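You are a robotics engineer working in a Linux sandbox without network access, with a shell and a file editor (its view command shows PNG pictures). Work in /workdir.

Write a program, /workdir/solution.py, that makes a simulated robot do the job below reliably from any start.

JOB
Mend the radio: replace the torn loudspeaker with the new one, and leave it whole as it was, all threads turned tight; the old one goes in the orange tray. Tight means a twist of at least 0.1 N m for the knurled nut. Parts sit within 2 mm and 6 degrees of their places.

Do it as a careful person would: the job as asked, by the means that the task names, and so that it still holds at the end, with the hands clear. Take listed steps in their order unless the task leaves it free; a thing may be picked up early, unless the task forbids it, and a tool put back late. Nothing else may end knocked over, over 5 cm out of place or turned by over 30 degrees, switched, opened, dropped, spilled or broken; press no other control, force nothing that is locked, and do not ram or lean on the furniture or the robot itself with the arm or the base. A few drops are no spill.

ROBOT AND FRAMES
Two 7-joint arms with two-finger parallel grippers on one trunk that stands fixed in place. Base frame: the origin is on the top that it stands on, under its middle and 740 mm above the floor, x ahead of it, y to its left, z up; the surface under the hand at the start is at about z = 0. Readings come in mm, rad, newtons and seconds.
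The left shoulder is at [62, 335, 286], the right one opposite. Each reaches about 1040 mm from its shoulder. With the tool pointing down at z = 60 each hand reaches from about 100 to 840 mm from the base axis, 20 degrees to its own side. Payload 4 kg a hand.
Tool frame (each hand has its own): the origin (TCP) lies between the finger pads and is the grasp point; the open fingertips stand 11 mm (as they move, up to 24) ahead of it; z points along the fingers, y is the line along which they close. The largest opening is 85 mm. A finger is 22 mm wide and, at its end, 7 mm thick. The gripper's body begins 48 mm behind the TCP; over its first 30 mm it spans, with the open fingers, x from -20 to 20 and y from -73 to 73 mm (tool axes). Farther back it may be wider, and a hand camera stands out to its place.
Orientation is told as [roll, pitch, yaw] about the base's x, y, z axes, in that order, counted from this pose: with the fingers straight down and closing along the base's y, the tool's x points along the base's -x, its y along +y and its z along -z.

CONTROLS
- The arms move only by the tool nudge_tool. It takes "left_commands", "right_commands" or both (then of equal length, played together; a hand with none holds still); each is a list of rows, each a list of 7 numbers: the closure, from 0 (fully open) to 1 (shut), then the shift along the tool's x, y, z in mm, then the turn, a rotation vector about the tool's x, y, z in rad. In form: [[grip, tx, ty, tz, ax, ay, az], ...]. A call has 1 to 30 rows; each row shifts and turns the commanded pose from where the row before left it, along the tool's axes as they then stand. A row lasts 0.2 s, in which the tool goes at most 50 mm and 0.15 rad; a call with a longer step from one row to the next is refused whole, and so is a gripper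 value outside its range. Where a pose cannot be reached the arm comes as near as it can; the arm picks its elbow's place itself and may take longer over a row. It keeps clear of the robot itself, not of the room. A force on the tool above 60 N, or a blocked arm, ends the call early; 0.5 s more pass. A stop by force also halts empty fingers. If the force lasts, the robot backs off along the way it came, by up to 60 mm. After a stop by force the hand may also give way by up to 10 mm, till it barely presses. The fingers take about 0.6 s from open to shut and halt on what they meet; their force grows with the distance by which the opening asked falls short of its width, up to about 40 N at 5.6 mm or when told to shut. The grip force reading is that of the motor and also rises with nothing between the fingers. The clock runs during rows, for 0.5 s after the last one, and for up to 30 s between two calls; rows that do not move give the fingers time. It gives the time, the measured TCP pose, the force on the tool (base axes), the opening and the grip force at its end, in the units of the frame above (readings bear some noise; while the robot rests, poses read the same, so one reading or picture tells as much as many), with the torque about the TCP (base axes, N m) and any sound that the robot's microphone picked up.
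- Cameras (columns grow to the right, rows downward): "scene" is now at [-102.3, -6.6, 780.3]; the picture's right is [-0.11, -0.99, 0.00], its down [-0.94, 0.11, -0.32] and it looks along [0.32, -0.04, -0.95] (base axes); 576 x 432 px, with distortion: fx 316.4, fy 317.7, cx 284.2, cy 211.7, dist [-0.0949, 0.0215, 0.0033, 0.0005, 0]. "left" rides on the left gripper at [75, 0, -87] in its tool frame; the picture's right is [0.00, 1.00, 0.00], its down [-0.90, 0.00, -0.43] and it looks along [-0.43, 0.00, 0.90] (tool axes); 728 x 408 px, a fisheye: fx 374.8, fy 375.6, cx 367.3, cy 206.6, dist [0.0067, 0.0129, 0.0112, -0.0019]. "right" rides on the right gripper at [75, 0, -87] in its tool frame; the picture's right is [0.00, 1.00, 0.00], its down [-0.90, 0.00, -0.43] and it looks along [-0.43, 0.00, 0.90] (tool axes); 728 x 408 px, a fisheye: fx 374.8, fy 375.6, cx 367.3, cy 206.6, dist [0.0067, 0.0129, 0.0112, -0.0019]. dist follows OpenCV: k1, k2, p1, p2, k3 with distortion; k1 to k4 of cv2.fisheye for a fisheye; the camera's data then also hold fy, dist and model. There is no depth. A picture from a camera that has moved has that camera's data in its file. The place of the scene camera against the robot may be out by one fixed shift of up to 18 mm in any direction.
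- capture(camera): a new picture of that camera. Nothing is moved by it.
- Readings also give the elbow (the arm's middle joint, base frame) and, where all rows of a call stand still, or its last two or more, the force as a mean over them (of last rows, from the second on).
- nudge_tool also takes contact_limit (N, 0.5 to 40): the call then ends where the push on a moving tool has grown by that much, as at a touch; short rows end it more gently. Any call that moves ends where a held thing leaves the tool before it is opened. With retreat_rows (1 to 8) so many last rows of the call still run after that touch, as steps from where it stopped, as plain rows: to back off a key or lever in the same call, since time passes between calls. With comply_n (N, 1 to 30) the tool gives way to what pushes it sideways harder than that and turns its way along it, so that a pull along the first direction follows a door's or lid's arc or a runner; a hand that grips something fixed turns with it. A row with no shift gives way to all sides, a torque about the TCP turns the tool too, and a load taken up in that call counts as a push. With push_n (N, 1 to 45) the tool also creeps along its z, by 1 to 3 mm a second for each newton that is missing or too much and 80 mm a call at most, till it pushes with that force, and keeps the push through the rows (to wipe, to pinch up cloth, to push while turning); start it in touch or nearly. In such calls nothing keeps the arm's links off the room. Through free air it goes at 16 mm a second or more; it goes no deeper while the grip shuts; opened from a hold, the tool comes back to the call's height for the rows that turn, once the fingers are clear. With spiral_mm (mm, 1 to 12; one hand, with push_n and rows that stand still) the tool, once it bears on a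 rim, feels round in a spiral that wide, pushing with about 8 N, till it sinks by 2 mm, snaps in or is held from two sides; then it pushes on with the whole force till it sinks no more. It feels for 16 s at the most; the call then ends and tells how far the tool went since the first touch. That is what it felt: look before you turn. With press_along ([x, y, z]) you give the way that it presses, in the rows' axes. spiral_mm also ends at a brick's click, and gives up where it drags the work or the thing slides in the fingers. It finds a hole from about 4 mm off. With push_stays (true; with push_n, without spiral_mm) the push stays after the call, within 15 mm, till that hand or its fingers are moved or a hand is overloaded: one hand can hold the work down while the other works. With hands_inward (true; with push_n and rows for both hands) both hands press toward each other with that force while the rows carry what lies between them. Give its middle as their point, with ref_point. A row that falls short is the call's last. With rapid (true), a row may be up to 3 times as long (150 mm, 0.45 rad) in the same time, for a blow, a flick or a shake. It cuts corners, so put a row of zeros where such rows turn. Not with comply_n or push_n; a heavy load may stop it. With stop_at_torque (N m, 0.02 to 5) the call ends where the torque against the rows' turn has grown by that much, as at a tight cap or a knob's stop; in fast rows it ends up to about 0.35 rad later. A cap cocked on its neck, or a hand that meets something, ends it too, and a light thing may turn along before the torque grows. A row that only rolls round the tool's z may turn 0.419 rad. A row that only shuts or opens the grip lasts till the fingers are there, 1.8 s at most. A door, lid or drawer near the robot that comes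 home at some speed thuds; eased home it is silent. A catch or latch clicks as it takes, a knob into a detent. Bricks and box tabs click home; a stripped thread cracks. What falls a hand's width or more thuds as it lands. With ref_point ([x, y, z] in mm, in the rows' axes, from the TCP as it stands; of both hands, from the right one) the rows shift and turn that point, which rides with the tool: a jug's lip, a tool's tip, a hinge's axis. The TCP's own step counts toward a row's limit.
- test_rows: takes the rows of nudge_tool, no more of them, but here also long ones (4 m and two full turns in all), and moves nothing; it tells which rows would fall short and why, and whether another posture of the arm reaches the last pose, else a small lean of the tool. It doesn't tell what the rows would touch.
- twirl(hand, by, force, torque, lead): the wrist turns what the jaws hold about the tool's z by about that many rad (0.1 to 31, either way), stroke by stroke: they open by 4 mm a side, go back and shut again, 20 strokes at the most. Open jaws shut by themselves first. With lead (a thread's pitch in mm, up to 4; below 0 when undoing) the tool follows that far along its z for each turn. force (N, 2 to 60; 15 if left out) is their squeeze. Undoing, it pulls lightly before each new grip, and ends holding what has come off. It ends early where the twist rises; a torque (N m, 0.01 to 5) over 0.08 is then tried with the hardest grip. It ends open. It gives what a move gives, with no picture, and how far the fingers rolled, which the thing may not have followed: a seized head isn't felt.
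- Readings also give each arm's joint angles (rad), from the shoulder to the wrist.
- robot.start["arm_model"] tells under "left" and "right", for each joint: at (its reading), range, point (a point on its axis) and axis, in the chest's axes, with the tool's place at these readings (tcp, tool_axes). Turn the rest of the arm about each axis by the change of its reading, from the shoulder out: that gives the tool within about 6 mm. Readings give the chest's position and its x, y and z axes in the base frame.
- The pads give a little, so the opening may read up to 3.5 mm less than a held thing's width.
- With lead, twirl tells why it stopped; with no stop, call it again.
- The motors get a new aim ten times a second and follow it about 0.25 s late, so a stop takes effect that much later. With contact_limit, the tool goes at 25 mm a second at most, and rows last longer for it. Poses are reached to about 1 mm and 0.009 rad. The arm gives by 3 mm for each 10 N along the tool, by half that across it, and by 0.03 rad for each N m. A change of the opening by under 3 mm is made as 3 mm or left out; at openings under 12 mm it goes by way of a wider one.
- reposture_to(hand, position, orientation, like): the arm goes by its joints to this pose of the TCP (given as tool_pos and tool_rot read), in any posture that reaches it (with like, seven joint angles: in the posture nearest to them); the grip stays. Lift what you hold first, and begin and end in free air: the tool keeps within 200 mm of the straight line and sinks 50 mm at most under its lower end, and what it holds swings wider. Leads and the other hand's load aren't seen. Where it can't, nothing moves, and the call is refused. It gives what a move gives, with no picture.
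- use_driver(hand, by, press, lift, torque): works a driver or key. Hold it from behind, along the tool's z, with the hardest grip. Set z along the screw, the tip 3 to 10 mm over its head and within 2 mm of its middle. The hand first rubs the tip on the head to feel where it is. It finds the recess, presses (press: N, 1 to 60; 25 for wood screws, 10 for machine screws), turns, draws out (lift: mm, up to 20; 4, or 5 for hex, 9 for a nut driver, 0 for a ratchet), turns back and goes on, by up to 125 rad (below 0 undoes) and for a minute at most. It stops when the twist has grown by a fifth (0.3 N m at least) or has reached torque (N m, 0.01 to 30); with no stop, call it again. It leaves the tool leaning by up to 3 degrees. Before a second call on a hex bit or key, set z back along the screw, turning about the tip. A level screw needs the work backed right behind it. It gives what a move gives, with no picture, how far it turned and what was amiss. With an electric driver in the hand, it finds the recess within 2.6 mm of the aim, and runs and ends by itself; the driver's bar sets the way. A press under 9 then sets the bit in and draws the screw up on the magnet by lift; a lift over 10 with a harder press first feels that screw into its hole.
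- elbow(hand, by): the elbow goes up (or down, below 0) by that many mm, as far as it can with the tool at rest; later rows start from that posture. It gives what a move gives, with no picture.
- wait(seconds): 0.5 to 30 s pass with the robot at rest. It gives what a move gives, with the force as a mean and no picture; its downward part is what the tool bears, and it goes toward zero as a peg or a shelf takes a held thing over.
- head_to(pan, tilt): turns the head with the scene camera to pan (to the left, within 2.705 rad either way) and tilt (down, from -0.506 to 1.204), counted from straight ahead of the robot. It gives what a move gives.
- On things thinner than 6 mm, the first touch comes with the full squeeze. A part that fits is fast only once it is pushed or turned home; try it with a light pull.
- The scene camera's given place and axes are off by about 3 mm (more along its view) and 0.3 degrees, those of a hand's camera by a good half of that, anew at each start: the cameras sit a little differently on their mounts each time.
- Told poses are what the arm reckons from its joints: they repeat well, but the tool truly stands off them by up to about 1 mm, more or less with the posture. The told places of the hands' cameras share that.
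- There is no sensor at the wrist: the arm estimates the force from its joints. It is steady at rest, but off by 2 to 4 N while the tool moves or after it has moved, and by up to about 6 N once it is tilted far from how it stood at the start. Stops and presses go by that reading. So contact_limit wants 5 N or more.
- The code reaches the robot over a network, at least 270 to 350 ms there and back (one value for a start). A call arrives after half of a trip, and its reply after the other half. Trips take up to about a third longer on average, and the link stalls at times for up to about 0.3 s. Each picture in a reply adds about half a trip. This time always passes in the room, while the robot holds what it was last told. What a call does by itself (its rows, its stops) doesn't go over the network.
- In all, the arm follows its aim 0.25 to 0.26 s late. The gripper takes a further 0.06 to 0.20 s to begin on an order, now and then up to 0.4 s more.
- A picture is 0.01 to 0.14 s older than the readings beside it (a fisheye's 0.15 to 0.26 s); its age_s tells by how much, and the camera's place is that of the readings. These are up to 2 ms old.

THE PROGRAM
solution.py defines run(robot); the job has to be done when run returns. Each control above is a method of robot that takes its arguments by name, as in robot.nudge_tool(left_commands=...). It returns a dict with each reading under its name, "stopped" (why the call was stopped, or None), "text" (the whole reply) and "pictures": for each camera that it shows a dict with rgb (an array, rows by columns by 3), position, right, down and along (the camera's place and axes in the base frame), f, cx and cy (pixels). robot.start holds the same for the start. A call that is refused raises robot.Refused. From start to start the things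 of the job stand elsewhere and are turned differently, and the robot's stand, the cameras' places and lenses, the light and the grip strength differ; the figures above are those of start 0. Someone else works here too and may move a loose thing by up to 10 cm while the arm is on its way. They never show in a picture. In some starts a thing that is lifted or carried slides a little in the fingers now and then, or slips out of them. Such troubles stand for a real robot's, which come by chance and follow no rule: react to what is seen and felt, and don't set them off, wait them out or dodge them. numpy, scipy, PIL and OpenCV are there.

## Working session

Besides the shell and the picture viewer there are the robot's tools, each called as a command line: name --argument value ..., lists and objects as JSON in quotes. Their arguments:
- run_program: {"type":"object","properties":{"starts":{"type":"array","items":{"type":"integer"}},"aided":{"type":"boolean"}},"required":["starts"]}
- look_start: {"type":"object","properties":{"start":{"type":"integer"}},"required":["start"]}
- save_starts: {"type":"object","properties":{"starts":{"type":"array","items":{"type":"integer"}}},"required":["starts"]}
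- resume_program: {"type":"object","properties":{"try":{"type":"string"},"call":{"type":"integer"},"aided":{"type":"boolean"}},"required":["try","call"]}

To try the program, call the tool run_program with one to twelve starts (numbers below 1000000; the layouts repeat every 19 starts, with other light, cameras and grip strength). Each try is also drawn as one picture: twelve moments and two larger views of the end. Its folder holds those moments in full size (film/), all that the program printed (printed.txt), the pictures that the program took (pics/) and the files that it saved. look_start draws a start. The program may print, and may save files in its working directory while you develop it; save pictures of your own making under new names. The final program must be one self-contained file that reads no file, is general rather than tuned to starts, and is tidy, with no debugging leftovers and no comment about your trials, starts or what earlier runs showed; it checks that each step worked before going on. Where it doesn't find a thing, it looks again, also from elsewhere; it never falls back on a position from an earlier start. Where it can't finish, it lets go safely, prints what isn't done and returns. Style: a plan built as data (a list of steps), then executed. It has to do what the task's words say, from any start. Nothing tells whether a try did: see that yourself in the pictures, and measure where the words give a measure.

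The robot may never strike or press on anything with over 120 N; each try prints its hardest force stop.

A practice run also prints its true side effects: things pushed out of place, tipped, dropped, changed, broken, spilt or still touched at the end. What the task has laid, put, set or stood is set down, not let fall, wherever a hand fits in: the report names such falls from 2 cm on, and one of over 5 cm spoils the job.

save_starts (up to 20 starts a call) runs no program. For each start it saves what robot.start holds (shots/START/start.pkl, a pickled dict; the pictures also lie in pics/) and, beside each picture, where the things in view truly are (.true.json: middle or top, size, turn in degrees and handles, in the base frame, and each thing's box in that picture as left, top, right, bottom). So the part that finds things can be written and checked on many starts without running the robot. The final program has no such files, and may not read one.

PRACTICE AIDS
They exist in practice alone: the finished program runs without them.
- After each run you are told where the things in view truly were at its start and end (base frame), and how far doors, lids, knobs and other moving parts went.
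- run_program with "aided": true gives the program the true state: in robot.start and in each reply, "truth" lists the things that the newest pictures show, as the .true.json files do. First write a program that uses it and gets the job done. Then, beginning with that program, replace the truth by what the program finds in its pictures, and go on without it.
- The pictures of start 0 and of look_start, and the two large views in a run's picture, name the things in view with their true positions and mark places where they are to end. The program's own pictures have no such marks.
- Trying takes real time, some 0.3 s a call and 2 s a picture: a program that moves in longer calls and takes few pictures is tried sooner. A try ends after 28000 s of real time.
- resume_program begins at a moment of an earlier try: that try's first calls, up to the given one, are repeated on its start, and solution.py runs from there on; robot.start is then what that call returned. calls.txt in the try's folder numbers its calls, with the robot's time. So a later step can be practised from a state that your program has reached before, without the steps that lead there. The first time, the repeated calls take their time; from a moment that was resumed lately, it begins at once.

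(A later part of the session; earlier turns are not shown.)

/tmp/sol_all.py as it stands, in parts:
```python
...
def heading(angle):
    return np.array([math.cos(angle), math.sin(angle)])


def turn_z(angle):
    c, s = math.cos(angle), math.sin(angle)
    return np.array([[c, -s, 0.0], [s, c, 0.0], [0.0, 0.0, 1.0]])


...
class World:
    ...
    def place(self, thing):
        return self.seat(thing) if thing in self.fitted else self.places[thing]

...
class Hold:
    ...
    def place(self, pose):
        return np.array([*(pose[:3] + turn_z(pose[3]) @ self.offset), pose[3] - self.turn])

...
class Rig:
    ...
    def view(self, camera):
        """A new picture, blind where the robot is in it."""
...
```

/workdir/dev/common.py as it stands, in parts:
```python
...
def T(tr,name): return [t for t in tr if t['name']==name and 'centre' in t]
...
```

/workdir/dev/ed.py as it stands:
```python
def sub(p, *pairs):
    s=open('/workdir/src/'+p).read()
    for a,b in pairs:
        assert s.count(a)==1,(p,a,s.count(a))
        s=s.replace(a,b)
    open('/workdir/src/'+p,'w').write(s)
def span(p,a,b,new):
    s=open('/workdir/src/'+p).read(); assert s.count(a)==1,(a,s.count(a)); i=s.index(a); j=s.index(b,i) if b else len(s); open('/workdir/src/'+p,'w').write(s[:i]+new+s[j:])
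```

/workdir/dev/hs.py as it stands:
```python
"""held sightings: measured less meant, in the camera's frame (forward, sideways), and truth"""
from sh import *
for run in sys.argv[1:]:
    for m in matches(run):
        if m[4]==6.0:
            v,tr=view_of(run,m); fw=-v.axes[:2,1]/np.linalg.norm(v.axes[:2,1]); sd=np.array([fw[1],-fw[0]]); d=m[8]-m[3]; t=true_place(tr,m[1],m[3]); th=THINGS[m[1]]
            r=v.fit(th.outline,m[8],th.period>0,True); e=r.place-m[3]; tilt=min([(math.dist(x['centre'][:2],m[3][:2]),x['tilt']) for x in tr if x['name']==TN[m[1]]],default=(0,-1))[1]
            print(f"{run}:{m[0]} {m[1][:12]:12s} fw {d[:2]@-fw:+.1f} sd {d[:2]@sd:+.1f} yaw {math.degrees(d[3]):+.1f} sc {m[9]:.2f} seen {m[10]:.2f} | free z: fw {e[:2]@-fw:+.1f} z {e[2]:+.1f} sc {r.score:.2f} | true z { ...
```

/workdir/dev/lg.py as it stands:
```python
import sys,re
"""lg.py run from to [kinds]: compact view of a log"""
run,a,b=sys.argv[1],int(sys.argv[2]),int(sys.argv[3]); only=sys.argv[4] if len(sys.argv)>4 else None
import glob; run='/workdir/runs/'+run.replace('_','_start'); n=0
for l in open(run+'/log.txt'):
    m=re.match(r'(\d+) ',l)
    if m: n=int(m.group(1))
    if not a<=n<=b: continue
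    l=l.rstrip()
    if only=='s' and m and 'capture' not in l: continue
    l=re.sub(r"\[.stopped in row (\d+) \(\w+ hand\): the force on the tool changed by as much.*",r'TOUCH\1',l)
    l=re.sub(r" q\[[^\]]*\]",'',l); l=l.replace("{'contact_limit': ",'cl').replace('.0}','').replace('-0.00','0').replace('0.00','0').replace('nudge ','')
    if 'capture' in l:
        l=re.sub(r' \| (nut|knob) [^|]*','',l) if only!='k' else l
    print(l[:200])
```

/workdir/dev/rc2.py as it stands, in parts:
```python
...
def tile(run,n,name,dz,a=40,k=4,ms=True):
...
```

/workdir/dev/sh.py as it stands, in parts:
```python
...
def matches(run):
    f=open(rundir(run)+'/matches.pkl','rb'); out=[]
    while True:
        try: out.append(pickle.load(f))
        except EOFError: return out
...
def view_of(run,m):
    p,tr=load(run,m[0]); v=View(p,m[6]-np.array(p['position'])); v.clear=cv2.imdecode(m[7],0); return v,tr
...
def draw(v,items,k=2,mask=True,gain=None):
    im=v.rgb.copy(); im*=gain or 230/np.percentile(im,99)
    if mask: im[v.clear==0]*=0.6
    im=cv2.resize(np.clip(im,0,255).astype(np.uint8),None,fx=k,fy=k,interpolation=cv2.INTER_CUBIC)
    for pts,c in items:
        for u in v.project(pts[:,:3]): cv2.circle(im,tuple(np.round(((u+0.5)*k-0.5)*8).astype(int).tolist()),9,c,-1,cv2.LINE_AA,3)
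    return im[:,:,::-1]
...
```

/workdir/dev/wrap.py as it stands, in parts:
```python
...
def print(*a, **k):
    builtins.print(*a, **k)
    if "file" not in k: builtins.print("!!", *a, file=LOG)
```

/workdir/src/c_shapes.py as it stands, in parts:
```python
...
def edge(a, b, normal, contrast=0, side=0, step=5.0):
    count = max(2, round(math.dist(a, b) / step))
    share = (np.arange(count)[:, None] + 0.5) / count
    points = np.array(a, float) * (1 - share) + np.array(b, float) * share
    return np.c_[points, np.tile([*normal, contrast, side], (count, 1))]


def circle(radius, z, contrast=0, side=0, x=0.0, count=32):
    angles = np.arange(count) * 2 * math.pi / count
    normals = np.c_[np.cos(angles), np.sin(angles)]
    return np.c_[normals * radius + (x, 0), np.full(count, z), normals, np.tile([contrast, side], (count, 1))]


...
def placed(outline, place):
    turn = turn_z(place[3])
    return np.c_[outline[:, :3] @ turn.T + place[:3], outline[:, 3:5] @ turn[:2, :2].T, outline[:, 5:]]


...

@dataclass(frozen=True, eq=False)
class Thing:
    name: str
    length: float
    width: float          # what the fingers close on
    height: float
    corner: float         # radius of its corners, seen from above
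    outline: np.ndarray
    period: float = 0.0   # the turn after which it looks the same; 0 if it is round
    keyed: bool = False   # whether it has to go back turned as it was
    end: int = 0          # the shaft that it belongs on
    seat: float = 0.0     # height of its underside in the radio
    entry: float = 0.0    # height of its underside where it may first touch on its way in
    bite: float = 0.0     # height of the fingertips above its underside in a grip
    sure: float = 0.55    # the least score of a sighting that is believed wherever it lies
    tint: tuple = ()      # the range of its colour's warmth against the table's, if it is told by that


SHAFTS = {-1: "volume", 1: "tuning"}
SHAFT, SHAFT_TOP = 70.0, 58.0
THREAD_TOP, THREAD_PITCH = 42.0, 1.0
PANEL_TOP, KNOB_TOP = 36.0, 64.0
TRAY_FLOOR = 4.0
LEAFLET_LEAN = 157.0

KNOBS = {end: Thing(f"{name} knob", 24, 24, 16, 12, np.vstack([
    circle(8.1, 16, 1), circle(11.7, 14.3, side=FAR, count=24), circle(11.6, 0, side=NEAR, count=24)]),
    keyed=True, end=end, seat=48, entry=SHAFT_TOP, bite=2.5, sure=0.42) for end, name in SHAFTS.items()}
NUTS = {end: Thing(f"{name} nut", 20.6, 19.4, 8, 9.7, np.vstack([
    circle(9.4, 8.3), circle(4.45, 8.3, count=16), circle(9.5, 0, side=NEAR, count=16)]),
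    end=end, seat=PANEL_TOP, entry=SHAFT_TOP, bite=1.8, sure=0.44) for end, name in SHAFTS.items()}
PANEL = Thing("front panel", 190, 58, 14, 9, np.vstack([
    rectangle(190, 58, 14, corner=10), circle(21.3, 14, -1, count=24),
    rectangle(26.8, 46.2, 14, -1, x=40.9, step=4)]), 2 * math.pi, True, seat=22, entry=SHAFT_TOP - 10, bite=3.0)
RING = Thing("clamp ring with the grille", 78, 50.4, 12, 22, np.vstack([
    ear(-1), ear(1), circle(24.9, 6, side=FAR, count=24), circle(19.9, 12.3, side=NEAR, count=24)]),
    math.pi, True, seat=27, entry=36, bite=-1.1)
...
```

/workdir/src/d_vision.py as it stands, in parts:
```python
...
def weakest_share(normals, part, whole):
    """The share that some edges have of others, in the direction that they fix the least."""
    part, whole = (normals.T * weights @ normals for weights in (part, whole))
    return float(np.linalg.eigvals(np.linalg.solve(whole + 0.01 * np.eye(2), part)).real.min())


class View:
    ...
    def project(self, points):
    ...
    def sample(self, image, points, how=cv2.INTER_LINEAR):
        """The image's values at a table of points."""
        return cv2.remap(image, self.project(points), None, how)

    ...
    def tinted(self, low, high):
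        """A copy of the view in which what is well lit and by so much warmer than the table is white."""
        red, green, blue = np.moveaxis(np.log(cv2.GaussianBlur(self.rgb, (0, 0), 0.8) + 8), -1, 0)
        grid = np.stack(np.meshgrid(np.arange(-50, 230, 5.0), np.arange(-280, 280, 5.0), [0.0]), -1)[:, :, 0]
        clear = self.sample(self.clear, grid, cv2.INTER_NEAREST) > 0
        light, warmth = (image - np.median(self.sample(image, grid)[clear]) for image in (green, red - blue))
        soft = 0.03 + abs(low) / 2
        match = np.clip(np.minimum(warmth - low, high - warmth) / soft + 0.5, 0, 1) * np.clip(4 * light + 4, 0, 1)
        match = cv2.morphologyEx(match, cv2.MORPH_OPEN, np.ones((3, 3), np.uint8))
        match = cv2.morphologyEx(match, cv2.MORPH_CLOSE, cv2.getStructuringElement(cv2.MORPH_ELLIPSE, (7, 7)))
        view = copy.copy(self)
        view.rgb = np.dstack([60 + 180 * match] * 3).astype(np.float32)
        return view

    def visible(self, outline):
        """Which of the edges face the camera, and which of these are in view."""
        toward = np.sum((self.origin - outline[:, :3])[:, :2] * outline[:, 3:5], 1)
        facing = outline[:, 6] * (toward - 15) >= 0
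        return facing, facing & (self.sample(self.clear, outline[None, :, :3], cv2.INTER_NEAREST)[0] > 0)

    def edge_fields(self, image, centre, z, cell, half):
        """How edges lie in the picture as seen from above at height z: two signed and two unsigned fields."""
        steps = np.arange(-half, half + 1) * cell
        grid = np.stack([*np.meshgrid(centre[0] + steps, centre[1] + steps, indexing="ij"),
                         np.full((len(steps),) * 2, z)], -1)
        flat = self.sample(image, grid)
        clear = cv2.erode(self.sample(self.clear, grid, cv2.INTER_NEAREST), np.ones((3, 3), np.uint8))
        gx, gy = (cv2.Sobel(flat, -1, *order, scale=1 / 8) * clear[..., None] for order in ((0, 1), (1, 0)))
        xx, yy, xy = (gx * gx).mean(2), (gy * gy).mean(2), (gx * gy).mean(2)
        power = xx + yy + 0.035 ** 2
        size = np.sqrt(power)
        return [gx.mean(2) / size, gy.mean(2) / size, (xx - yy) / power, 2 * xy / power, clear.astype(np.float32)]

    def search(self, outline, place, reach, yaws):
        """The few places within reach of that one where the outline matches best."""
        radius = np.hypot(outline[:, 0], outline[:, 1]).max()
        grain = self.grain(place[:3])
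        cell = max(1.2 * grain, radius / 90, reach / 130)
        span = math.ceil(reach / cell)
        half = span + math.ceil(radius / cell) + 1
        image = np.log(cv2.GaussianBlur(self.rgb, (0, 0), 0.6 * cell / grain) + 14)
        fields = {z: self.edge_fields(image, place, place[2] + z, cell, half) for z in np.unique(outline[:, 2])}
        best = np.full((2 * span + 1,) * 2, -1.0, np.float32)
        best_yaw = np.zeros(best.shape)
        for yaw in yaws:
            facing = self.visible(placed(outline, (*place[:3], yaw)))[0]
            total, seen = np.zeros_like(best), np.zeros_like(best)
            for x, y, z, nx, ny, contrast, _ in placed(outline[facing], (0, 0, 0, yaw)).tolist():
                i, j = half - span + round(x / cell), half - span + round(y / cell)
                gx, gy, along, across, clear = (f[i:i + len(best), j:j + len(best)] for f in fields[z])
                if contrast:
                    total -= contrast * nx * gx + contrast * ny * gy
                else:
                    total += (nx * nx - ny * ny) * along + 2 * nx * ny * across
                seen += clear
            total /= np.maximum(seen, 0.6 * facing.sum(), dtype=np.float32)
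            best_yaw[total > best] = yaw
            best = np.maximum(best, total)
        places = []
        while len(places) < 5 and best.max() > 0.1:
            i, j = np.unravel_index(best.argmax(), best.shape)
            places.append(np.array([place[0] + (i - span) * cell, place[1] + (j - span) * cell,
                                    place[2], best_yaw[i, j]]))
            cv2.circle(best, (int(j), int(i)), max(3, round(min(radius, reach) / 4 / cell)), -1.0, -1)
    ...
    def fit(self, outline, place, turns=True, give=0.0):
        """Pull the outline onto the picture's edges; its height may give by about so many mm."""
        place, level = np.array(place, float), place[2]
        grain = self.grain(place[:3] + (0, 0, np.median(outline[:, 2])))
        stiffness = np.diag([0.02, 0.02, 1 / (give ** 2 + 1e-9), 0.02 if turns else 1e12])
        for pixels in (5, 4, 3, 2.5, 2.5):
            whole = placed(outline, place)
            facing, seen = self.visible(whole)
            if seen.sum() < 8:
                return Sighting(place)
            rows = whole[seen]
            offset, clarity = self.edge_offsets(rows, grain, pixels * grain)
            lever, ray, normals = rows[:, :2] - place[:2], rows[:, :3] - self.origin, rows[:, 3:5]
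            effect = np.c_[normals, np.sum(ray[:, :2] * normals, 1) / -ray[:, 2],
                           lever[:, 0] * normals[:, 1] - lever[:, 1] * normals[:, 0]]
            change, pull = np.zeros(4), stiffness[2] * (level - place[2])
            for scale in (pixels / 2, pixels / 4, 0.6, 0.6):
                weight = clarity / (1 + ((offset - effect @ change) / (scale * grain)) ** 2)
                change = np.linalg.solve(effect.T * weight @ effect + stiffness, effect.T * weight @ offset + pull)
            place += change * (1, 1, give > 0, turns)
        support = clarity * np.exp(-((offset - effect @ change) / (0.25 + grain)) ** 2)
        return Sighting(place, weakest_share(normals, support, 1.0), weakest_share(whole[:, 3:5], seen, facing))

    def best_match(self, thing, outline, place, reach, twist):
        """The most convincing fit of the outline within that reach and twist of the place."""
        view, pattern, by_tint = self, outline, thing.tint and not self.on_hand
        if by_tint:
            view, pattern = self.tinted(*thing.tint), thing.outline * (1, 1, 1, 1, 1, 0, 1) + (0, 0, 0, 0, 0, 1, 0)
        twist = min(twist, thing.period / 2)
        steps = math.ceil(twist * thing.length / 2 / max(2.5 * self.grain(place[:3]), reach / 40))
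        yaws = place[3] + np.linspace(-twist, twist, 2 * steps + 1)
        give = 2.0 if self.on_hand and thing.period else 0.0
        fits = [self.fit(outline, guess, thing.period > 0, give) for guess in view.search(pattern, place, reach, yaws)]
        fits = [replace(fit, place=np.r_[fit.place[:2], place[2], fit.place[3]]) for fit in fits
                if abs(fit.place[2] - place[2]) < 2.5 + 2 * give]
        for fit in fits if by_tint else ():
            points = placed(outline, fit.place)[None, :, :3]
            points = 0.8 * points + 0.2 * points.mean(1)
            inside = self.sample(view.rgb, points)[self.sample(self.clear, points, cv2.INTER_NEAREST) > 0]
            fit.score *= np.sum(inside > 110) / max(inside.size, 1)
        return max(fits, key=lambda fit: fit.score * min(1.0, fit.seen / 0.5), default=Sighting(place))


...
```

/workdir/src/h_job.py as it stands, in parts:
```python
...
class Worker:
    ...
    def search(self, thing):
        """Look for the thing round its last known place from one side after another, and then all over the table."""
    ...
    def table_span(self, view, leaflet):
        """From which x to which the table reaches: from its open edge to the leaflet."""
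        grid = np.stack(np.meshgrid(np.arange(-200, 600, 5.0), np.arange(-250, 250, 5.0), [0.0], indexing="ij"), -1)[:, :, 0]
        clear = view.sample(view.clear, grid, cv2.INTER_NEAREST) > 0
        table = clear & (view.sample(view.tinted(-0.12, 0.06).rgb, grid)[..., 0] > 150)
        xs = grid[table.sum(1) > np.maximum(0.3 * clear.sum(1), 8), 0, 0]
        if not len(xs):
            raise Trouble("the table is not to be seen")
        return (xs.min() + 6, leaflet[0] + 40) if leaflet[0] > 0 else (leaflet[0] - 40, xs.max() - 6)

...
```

```bash
cd /workdir/dev && grep -n "^==" ../runs/029_start23/log.txt | sed -n 19,20p; python3 lg.py 029_23 268 300 k | sed -E 's/capture (left|right) .*(nut [^|]*\| knob [^|]*\| nut [^|]*).*/cap \2/' | cut -c1-150;  python3 lg.py 029_20 160 172 | cut -c1-150; python3 hs.py 029_20 029_23 | cut -c1-150
```

```text
317:== 18 set the tuning nut on its shaft (after call 259, t 860)
370:== 19 turn the tuning nut tight (after call 300, t 942)
268 t876 l 5r cl6 [217.7 -67.9 86.7 0.01 0.01 3.11] F[0.4 -0.5 0.1] Mz0.04 w18.8
269 t879 l 14r cl6 [217.2 -68.5 64.7 0 0 3.11] F[-0.2 -1.7 4.5] Mz0.17 w18.8
270 t881 l 2r  [217.3 -68.2 95.9 0 0 3.11] F[-1.5 -0.9 -0.4] Mz0.08 w18.8
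271 t882 l 1r  [217.3 -68.4 96.7 0 0 3.10] F[-0.8 -0.9 -0.3] Mz-0.05 w18.8
272 cap nut 222,70 z36 y-104 | knob 232,-149 z0 y-149 | nut 217,-68 z73 y42 
    see tuning nut r6 guess [215.8 -69.0 71.1 -0.83] -> [215.6 -68.3 71.1 -0.83] (-47.5) score 0.59 seen 0.72
    see radio r9 guess [219.3 1.0 0.0 -1.62] -> [219.4 -0.1 0.0 -1.61] (-92.2) score 0.70 seen 0.89
273 t883 l 1r  [218.2 -70.5 96.4 0.01 0 3.10] F[-0.2 -0.5 0.1] Mz0.05 w18.8
274 t885 l 5r cl6 [218.5 -69.4 86.6 0 0.01 3.10] F[-0.2 0.1 0.9] Mz0.15 w18.8
275 t889 l 14r cl6 [218.2 -70.0 64.9 -0.01 0 3.10] F[0.8 1.2 5.6] Mz0.01 w18.8
276 t890 l 2r  [218.9 -70.1 96.4 0 0 3.10] F[1.6 -0.9 0.7] Mz0.02 w18.8
277 t891 l 1r  [217.9 -70.5 96.3 0 0 3.10] F[1.1 -0.3 0.8] Mz0.05 w18.8
278 cap nut 222,69 z36 y-104 | knob 232,-149 z0 y-149 | nut 218,-70 z73 y43 
    see tuning nut r6 guess [216.2 -70.4 70.7 -0.82] -> [216.1 -70.5 70.7 -0.82] (-47.1) score 0.60 seen 0.69
    see radio r9 guess [219.4 -0.1 0.0 -1.61] -> [219.1 -0.9 0.0 -1.60] (-91.8) score 0.69 seen 0.90
279 t893 l 1r  [219.1 -70.4 96.3 0 0 3.10] F[0.3 -0.1 0.6] Mz0.07 w18.8
280 t895 l 5r cl6 [218.9 -71.7 86.0 0 0 3.10] F[-0.1 0.2 1.4] Mz0.01 w18.8
281 t899 l 14r cl6 [218.7 -70.6 65.2 0 0 3.10] F[-0.2 -0.1 6.5] Mz0.01 w18.8
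282 t900 l 2r  [218.6 -70.3 96.1 0 0 3.10] F[-1.0 -0.3 0.8] Mz0.08 w18.8
!! While trying to set the tuning nut on its shaft: the tuning nut does not go into its seat.
283 t902 l 7r  [143.3 -90.0 63.7 -0.01 0 3.14] F[-1.4 0.1 2.5] Mz0.11 w18.8
284 t906 l 15r cl6 [143.3 -90.0 24.2 0.01 0 3.14] F[-2.9 0.1 1.4] Mz-0.05 w18.8 TOUCH15
285 t907 l 1r  [143.3 -90.0 24.1 0.01 0 3.14] F[-2.7 -0.2 1.2] Mz-0.01 w31.2
286 t909 l 2r  [142.9 -89.9 64.6 0.01 0 3.14] F[-1.6 -0.4 -0.3] Mz0 w31.2
287 t910 l 5r  [141.9 -90.5 239.9 0 0 3.14] F[-1.3 -0.9 -0.4] Mz0.05 w31.2
288 t917 repos l 0r  [359.7 320.2 419.7 0 0 2.62] F[-1.5 0.9 1.3] Mz-0.05 w31.2
289 t922 l 15r  [142.2 -88.3 66.3 0 0 2.62] F[-0.2 1.5 1.1] Mz-0.12 w31.2
290 cap nut 221,68 z36 y-104 | knob 232,-149 z0 y-149 | nut 143,-90 z0 y45 
    see tuning nut r9 guess [141.5 -90.0 0.0 -0.79] -> [143.0 -89.9 0.0 -0.79] (-45.2) score 0.55 seen 1.00
291 t926 l 12r cl6 [142.9 -91.4 25.9 0 0 2.62] F[-1.4 -2.2 1.4] Mz0.02 w31.2
292 t928 l 1r  [142.6 -90.3 25.4 0 0 2.62] F[-0.3 -2.3 0.2] Mz-0.07 w20.0
293 t931 l 10r cl16 [142.9 -90.5 66.5 0 0 2.62] F[0.5 -0.5 1.4] Mz-0.15 w20.0
294 t933 l 6r  [216.5 -71.8 96.7 0 0 2.59] F[-0.4 0.2 0.1] Mz0.23 w20.0
295 cap nut 221,68 z36 y-104 | knob 232,-149 z0 y-149 | nut 216,-71 z71 y44 
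    see tuning nut r6 guess [216.6 -71.9 71.3 -0.82] -> [215.9 -71.6 71.3 -0.82] (-46.8) score 0.58 seen 0.92
    see radio r9 guess [219.1 -0.9 0.0 -1.60] -> [219.1 -1.9 0.0 -1.60] (-91.8) score 0.67 seen 0.65
296 t934 l 1r  [217.4 -71.5 96.9 0 0 2.59] F[0.0 -0.2 0.8] Mz0.02 w20.0
297 t936 l 5r cl6 [217.8 -72.0 86.0 -0.01 0 2.59] F[-1.2 -0.8 1.0] Mz-0.01 w20.0
298 t940 l 14r cl6 [217.5 -72.1 67.1 0 0 2.59] F[-0.9 -1.3 1.5] Mz0.08 w20.0 TOUCH14
299 t941 l 1r  [217.5 -72.0 67.0 0 0 2.59] F[-1.1 -1.3 1.2] Mz0.04 w32.0
300 t942 l 1r  [217.1 -71.7 96.4 0 0 2.59] F[-0.9 -1.7 0.8] Mz-0.08 w32.0
== 19 turn the tuning nut tight (after call 300, t 942)
160 t583 l 2r  [148.0 -210.4 84.6 0 0.01 2.00] F[0.9 0.1 -1.9] Mz0.02 w57.6
== 13 seat the new loudspeaker (after call 160, t 583)
161 t585 l 6r  [193.5 -88.2 240.8 0 0 1.99] F[-0.3 0.3 -2.3] Mz0.05 w30.4
162 t588 repos l 0r  [360.1 319.8 420.1 0 0 2.62] F[1.9 -0.5 -1.4] Mz-0.13 w30.4
163 t594 r 17r  [110.5 209.1 80.4 0 0 2.62] F[0.8 0.2 0.0] Mz0.11 w58.4
164 capture right case 202,0 z0 y-89 | loudspeaker 106,203 z0 y-56 | ring 177,166 z0 y-90 | grille 177,166 z1 y-90 | panel 28,166 z0 y-75| knob 253,-1
    see new loudspeaker r9 guess [110.1 209.1 0.0 0] -> [107.2 203.0 0.0 0] (0.0) score 0.86 seen 1.00
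165 t598 r 13r cl6 [107.6 202.9 40.8 0 0.01 2.62] F[-0.4 0.5 -0.1] Mz0.06 w58.4
166 t600 r 1r  [107.1 203.2 40.8 0 0.01 2.62] F[0.3 0.1 1.6] Mz0.05 w45.6
167 t603 r 10r cl16 [106.8 203.1 79.1 0 0 2.62] F[-0.2 0.6 -0.1] Mz-0.07 w45.6
168 t607 r 17r  [202.6 0.4 111.5 0 0 -1.56] F[-0.5 -0.4 0.1] Mz0.19 w45.6
169 capture right case 202,0 z0 y-89 | loudspeaker 202,-1 z71 y64 | ring 177,166 z0 y-90 | grille 177,166 z1 y-90 | panel 28,166 z0 y-75| knob 253,-15
    see new loudspeaker r6 guess [202.6 0.6 70.7 2.11] -> [203.5 -1.8 70.7 2.11] (120.8) score 0.75 seen 0.92
!! While trying to seat the new loudspeaker: the new loudspeaker has shifted in the fingers.
170 t612 r 17r  [102.8 210.7 80.5 0 0.01 2.62] F[-0.5 0.5 -0.1] Mz0.03 w45.6
171 t616 r 15r cl6 [103.0 209.7 40.9 0 -0.01 2.62] F[-0.9 -0.8 1.3] Mz0.06 w45.6 TOUCH14
172 t617 r 1r  [103.0 209.7 40.8 0 -0.01 2.62] F[-0.7 -0.3 0.5] Mz0.06 w57.2
029_20:169 new loudspea fw +2.4 sd +0.9 yaw +0.0 sc 0.75 seen 0.92 | free z: fw +2.4 z -0.1 sc 0.75 | true z +0.3 tilt 0
029_20:182 new loudspea fw +1.8 sd +1.1 yaw +0.0 sc 0.75 seen 0.90 | free z: fw +1.5 z +0.4 sc 0.77 | true z -0.2 tilt 1
029_20:195 clamp ring w fw -0.5 sd +0.8 yaw -0.1 sc 0.76 seen 0.96 | free z: fw -0.5 z -0.2 sc 0.76 | true z -0.8 tilt 1
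029_20:209 front panel  fw -0.1 sd +1.3 yaw -0.0 sc 0.76 seen 0.65 | free z: fw -0.0 z +0.3 sc 0.76 | true z +0.5 tilt 0
029_20:221 volume nut   fw +0.2 sd +1.0 yaw +0.0 sc 0.62 seen 0.82 | free z: fw +0.2 z -0.0 sc 0.61 | true z +0.5 tilt 1
029_20:277 tuning nut   fw +0.8 sd +0.9 yaw +0.0 sc 0.61 seen 0.79 | free z: fw +0.8 z -0.0 sc 0.61 | true z +0.4 tilt 0
029_20:327 volume knob  fw -0.5 sd +1.8 yaw +0.0 sc 0.77 seen 0.87 | free z: fw -0.4 z -0.0 sc 0.77 | true z -0.4 tilt 1
029_20:340 tuning knob  fw +0.1 sd -0.5 yaw +0.0 sc 0.67 seen 0.79 | free z: fw +0.1 z -0.0 sc 0.67 | true z +0.5 tilt 0
029_23:169 new loudspea fw -0.6 sd -1.1 yaw +0.0 sc 0.64 seen 0.92 | free z: fw -0.6 z -0.1 sc 0.64 | true z +0.1 tilt 0
029_23:184 clamp ring w fw +0.2 sd -0.3 yaw -0.2 sc 0.76 seen 0.96 | free z: fw +0.2 z -0.1 sc 0.76 | true z -0.1 tilt 0
029_23:190 clamp ring w fw +1.1 sd +0.0 yaw +0.0 sc 0.81 seen 0.94 | free z: fw +1.7 z +1.0 sc 0.63 | true z +2.7 tilt 0
029_23:206 front panel  fw -0.9 sd -0.9 yaw -0.2 sc 0.74 seen 0.65 | free z: fw -0.8 z +0.2 sc 0.74 | true z -1.0 tilt 0
029_23:218 volume nut   fw +1.2 sd +0.7 yaw +0.0 sc 0.54 seen 0.85 | free z: fw +1.2 z -0.0 sc 0.54 | true z +0.3 tilt 1
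029_23:266 tuning nut   fw +1.4 sd +0.7 yaw +0.0 sc 0.64 seen 0.80 | free z: fw +1.5 z -0.0 sc 0.63 | true z +1.9 tilt 0
029_23:272 tuning nut   fw +0.2 sd -0.7 yaw +0.0 sc 0.59 seen 0.72 | free z: fw +0.2 z -0.0 sc 0.59 | true z +1.9 tilt 1
029_23:278 tuning nut   fw +0.1 sd +0.1 yaw +0.0 sc 0.60 seen 0.69 | free z: fw +0.2 z -0.0 sc 0.59 | true z +2.3 tilt 1
029_23:295 tuning nut   fw +0.7 sd +0.2 yaw +0.0 sc 0.58 seen 0.92 | free z: fw +0.9 z -0.1 sc 0.58 | true z -0.3 tilt 1
029_23:351 volume knob  fw -0.5 sd -0.1 yaw +0.0 sc 0.80 seen 0.79 | free z: fw -0.5 z +0.0 sc 0.80 | true z +0.4 tilt 1
029_23:366 tuning knob  fw +0.3 sd +0.8 yaw +0.0 sc 0.51 seen 0.86 | free z: fw +0.3 z -0.0 sc 0.51 | true z -0.7 tilt 0
```

```bash
cd /workdir/dev && cat common.py; python3 - <<'E'
from ed import *
# --- shapes: turned parts that lie tipped over
sub('c_shapes.py',('''@dataclass(frozen=True, eq=False)
class Thing:''','''@dataclass(frozen=True, eq=False)
class Lathe:
    """A turned shape that is tipped toward its own x. Its outline depends on where it is seen from."""
    profile: np.ndarray   # rows of [radius, height above its waist], from the bottom up
    tip: float

    def waist(self):
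        """How high its waist is above what it lies on."""
        return float(np.max(self.profile @ (math.sin(self.tip), -math.cos(self.tip))))

    def outline(self, place, eye):
        frame = turn_z(place[3]) @ Rotation.from_rotvec([0, self.tip, 0]).as_matrix()
        waist = place[:3] + (0, 0, self.waist())
        eye = (eye - waist) @ frame
        lines = []
        for radius, z in self.profile:
            x, y, _, nx, ny, _, _ = circle(radius, z, count=round(8 + radius)).T
            lines.append(np.c_[x, y, np.full(len(x), z), -ny, nx, 0 * x])
        for (r0, z0), (r1, z1) in zip(self.profile, self.profile[1:]):
            cosine = (r0 + (r1 - r0) * (eye[2] - z0) / max(z1 - z0, 1e-6)) / math.hypot(*eye[:2])
            for way in (-1, 1) if abs(cosine) < 1 and z1 > z0 + 3 else ():
                out = heading(math.atan2(eye[1], eye[0]) + way * math.acos(cosine))
                a, b = np.r_[out * r0, z0], np.r_[out * r1, z1]
                points = edge(a, b, (0, 0), step=2.0)[:, :3]
                lines.append(np.c_[points, np.tile(b - a, (len(points), 1))])
        points, tangents = np.hsplit(np.vstack(lines), 2)
        rays = (eye - points) / np.linalg.norm(eye - points, axis=1)[:, None]
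        x, y, z = np.moveaxis(points + np.geomspace(1, 40, 12)[:, None, None] * rays, -1, 0)
        shown = np.all(np.hypot(x, y) > np.interp(z, *self.profile.T[::-1], left=0, right=0) - 0.2, 0)
        normals = (np.cross(rays, tangents)[shown] @ frame.T)[:, :2]
        normals /= np.linalg.norm(normals, axis=1)[:, None] + 1e-9
        return np.c_[points[shown] @ frame.T + waist, normals, np.zeros((len(normals), 2))]


@dataclass(frozen=True, eq=False)
class Thing:'''))
span('d_vision.py','    def visible(self, outline):','    def edge_fields(','''    def facing(self, outline, place):
        """The edges that face the camera when the outline is at that place."""
        if isinstance(outline, Lathe):
            return outline.outline(place, self.origin)
        rows = placed(outline, place)
        toward = np.sum((self.origin - rows[:, :3])[:, :2] * rows[:, 3:5], 1)
        return rows[rows[:, 6] * (toward - 15) >= 0]

    def shows(self, points):
        return self.sample(self.clear, points, cv2.INTER_NEAREST) > 0

''')
sub('d_vision.py',
('''        radius = np.hypot(outline[:, 0], outline[:, 1]).max()
        grain = self.grain(place[:3])''','''        patterns = [self.facing(outline, np.r_[place[:3], yaw]) - (*place[:2], 0, 0, 0, 0, 0) for yaw in yaws]
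        for rows in patterns if isinstance(outline, Lathe) else ():
            rows[:, 2] = 3 * np.round(rows[:, 2] / 3)
        x, y, heights = np.vstack(patterns)[:, :3].T
        radius, grain = np.hypot(x, y).max(), self.grain(place[:3])'''),
('''{z: self.edge_fields(image, place, place[2] + z, cell, half) for z in np.unique(outline[:, 2])}''','''{z: self.edge_fields(image, place, z, cell, half) for z in np.unique(heights)}'''),
('''        for yaw in yaws:
            facing = self.visible(placed(outline, (*place[:3], yaw)))[0]
''','''        for yaw, rows in zip(yaws, patterns):
'''),
('placed(outline[facing], (0, 0, 0, yaw)).tolist()','rows.tolist()'),('0.6 * facing.sum()','0.6 * len(rows)'),
('''        grain = self.grain(place[:3] + (0, 0, np.median(outline[:, 2])))
''','''        grain = self.grain(np.r_[place[:2], np.median(self.facing(outline, place)[:, 2])])
'''),
('''            whole = placed(outline, place)
            facing, seen = self.visible(whole)
''','''            whole = self.facing(outline, place)
            seen = self.shows(whole[None, :, :3])[0]
'''),('weakest_share(whole[:, 3:5], seen, facing)','weakest_share(whole[:, 3:5], seen, 1.0)'),
('''        clear = self.sample(self.clear, grid, cv2.INTER_NEAREST) > 0
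        light, warmth''','''        clear = self.shows(grid)
        light, warmth'''),
('[self.sample(self.clear, points, cv2.INTER_NEAREST) > 0]','[self.shows(points)]'))
sub('h_job.py',('view.sample(view.clear, grid, cv2.INTER_NEAREST) > 0','view.shows(grid)'))
E
cat > l1.py <<'E'
from sh import *
from scipy.optimize import minimize
ms={m[0]:m for m in matches('028_12')}; vs=[view_of('028_12',ms[n])[0] for n in (185,189,193,197,201)]
def shape(p):
    rm,zm,rb,z1=p; return Lathe(np.array([(rm,0),(rm,zm),(rb,zm),(23,z1),(23,23),(19.8,23)],float)-(0,21),math.atan2(z1,23-rm))
import time
L=shape([12,10,13,19]); t0=time.time(); pl=[]
for v in vs:
    g=np.array([246.8,-143.7,0,0]); yaws=np.arange(24)*math.pi/12
    f=max([v.fit(L,q) for q in v.search(L,g,50,yaws)],key=lambda f:f.score); print(f.place.round(2),round(f.score,2),f.seen,time.time()-t0); pl.append(f.place)
pl=[p for p in pl]
res=[]
for rm in (11,11.5,12,12.5,13):
  for zm in (8,9,10,11):
    for rb in (rm,rm+1,rm+2.5):
        z1=(23-rm)*math.tan(math.radians(60)); L=shape([rm,zm,rb,min(z1,21)]); res.append((np.mean([v.fit(L,p).score for v,p in zip(vs,pl)]),rm,zm,rb,z1))
res.sort(reverse=True); print(np.round(res[:6],2)); L=shape(res[0][1:]); tiles=[]
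for v,p in zip(vs[:4],pl):
    f=v.fit(L,p); print(f.place.round(2),round(f.score,2)); im=draw(v,[(v.facing(L,f.place),(0,255,0))],4,False); u=(v.project(f.place[:3]+(0,0,18))*4).astype(int); tiles.append(cv2.getRectSubPix(np.ascontiguousarray(im),(400,400),tuple(map(float,u))))
cv2.imwrite('/tmp/o.png',np.hstack(tiles))
E
python3 l1.py
```

```text
from lib import *
import time,json
from truths import truths
def T(tr,name): return [t for t in tr if t['name']==name and 'centre' in t]
def start(s): return pickle.load(open(f'/workdir/shots/{s}/start.pkl','rb'))
REV={7:((-102,-140,84),(0,165,90),215),9:((-68,24,90),None,310),16:((-66,-7,90),(97,128,-68),315),18:((-127,135,90),None,265)}
def true_world(s):
    tr=truths(s); L=s%19; P={}
    def pl(t): return np.array([*t['centre'][:2],0,math.radians(t['yaw'])])
    P[RADIO]=pl(tr['radio case']); P[NEW_SPEAKER]=pl(tr['new loudspeaker'])
    if 'orange tray' in tr: P[TRAY]=pl(tr['orange tray'])
    else:
        x,y,a=REV[L][1] if L in REV else (135,-140,-90); P[TRAY]=np.array([x,y,0,math.radians(a)])
    if L in REV:
        x,y,a=REV[L][0]; P[LEAFLET]=np.array([x,y,0,math.radians(a)]); span=(x,REV[L][2])
    else:
        p=pl(tr['leaflet']); p[:2]-=heading(p[3]+math.pi/2)*96.5; P[LEAFLET]=p; span=(-50,p[0]+60)
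    return World(P,frozenset([PANEL,RING,OLD_SPEAKER,*KNOBS.values(),*NUTS.values()]),span)
def arms_of(r): return {h:Arm(h,r['arm_model'][h],np.array(r['chest position'])) for h in HANDS}
[ 227.63 -137.66    0.      2.21] 0.52 0.9996914133092005 0.20229339599609375
[ 228.22 -138.11    0.      2.23] 0.39 0.9996072688476995 0.39354515075683594
[ 226.94 -138.29    0.      2.23] 0.56 0.9997213921386037 0.586756706237793
[ 227.73 -136.08    0.      2.09] 0.45 0.9997335273186241 0.7718932628631592
[ 226.79 -138.16    0.      2.2 ] 0.59 0.9997201327005617 0.9539422988891602
[[ 0.57 13.    9.   14.   17.32]
 [ 0.56 13.   10.   14.   17.32]
 [ 0.56 12.5  10.   13.5  18.19]
 [ 0.55 13.   11.   14.   17.32]
 [ 0.55 13.   10.   13.   17.32]
 [ 0.54 12.5   9.   12.5  18.19]]
[ 228.01 -137.39    0.      2.22] 0.49
[ 228.4  -138.05    0.      2.22] 0.58
[ 226.66 -137.49    0.      2.24] 0.56
[ 227.35 -137.38    0.      2.21] 0.62
```

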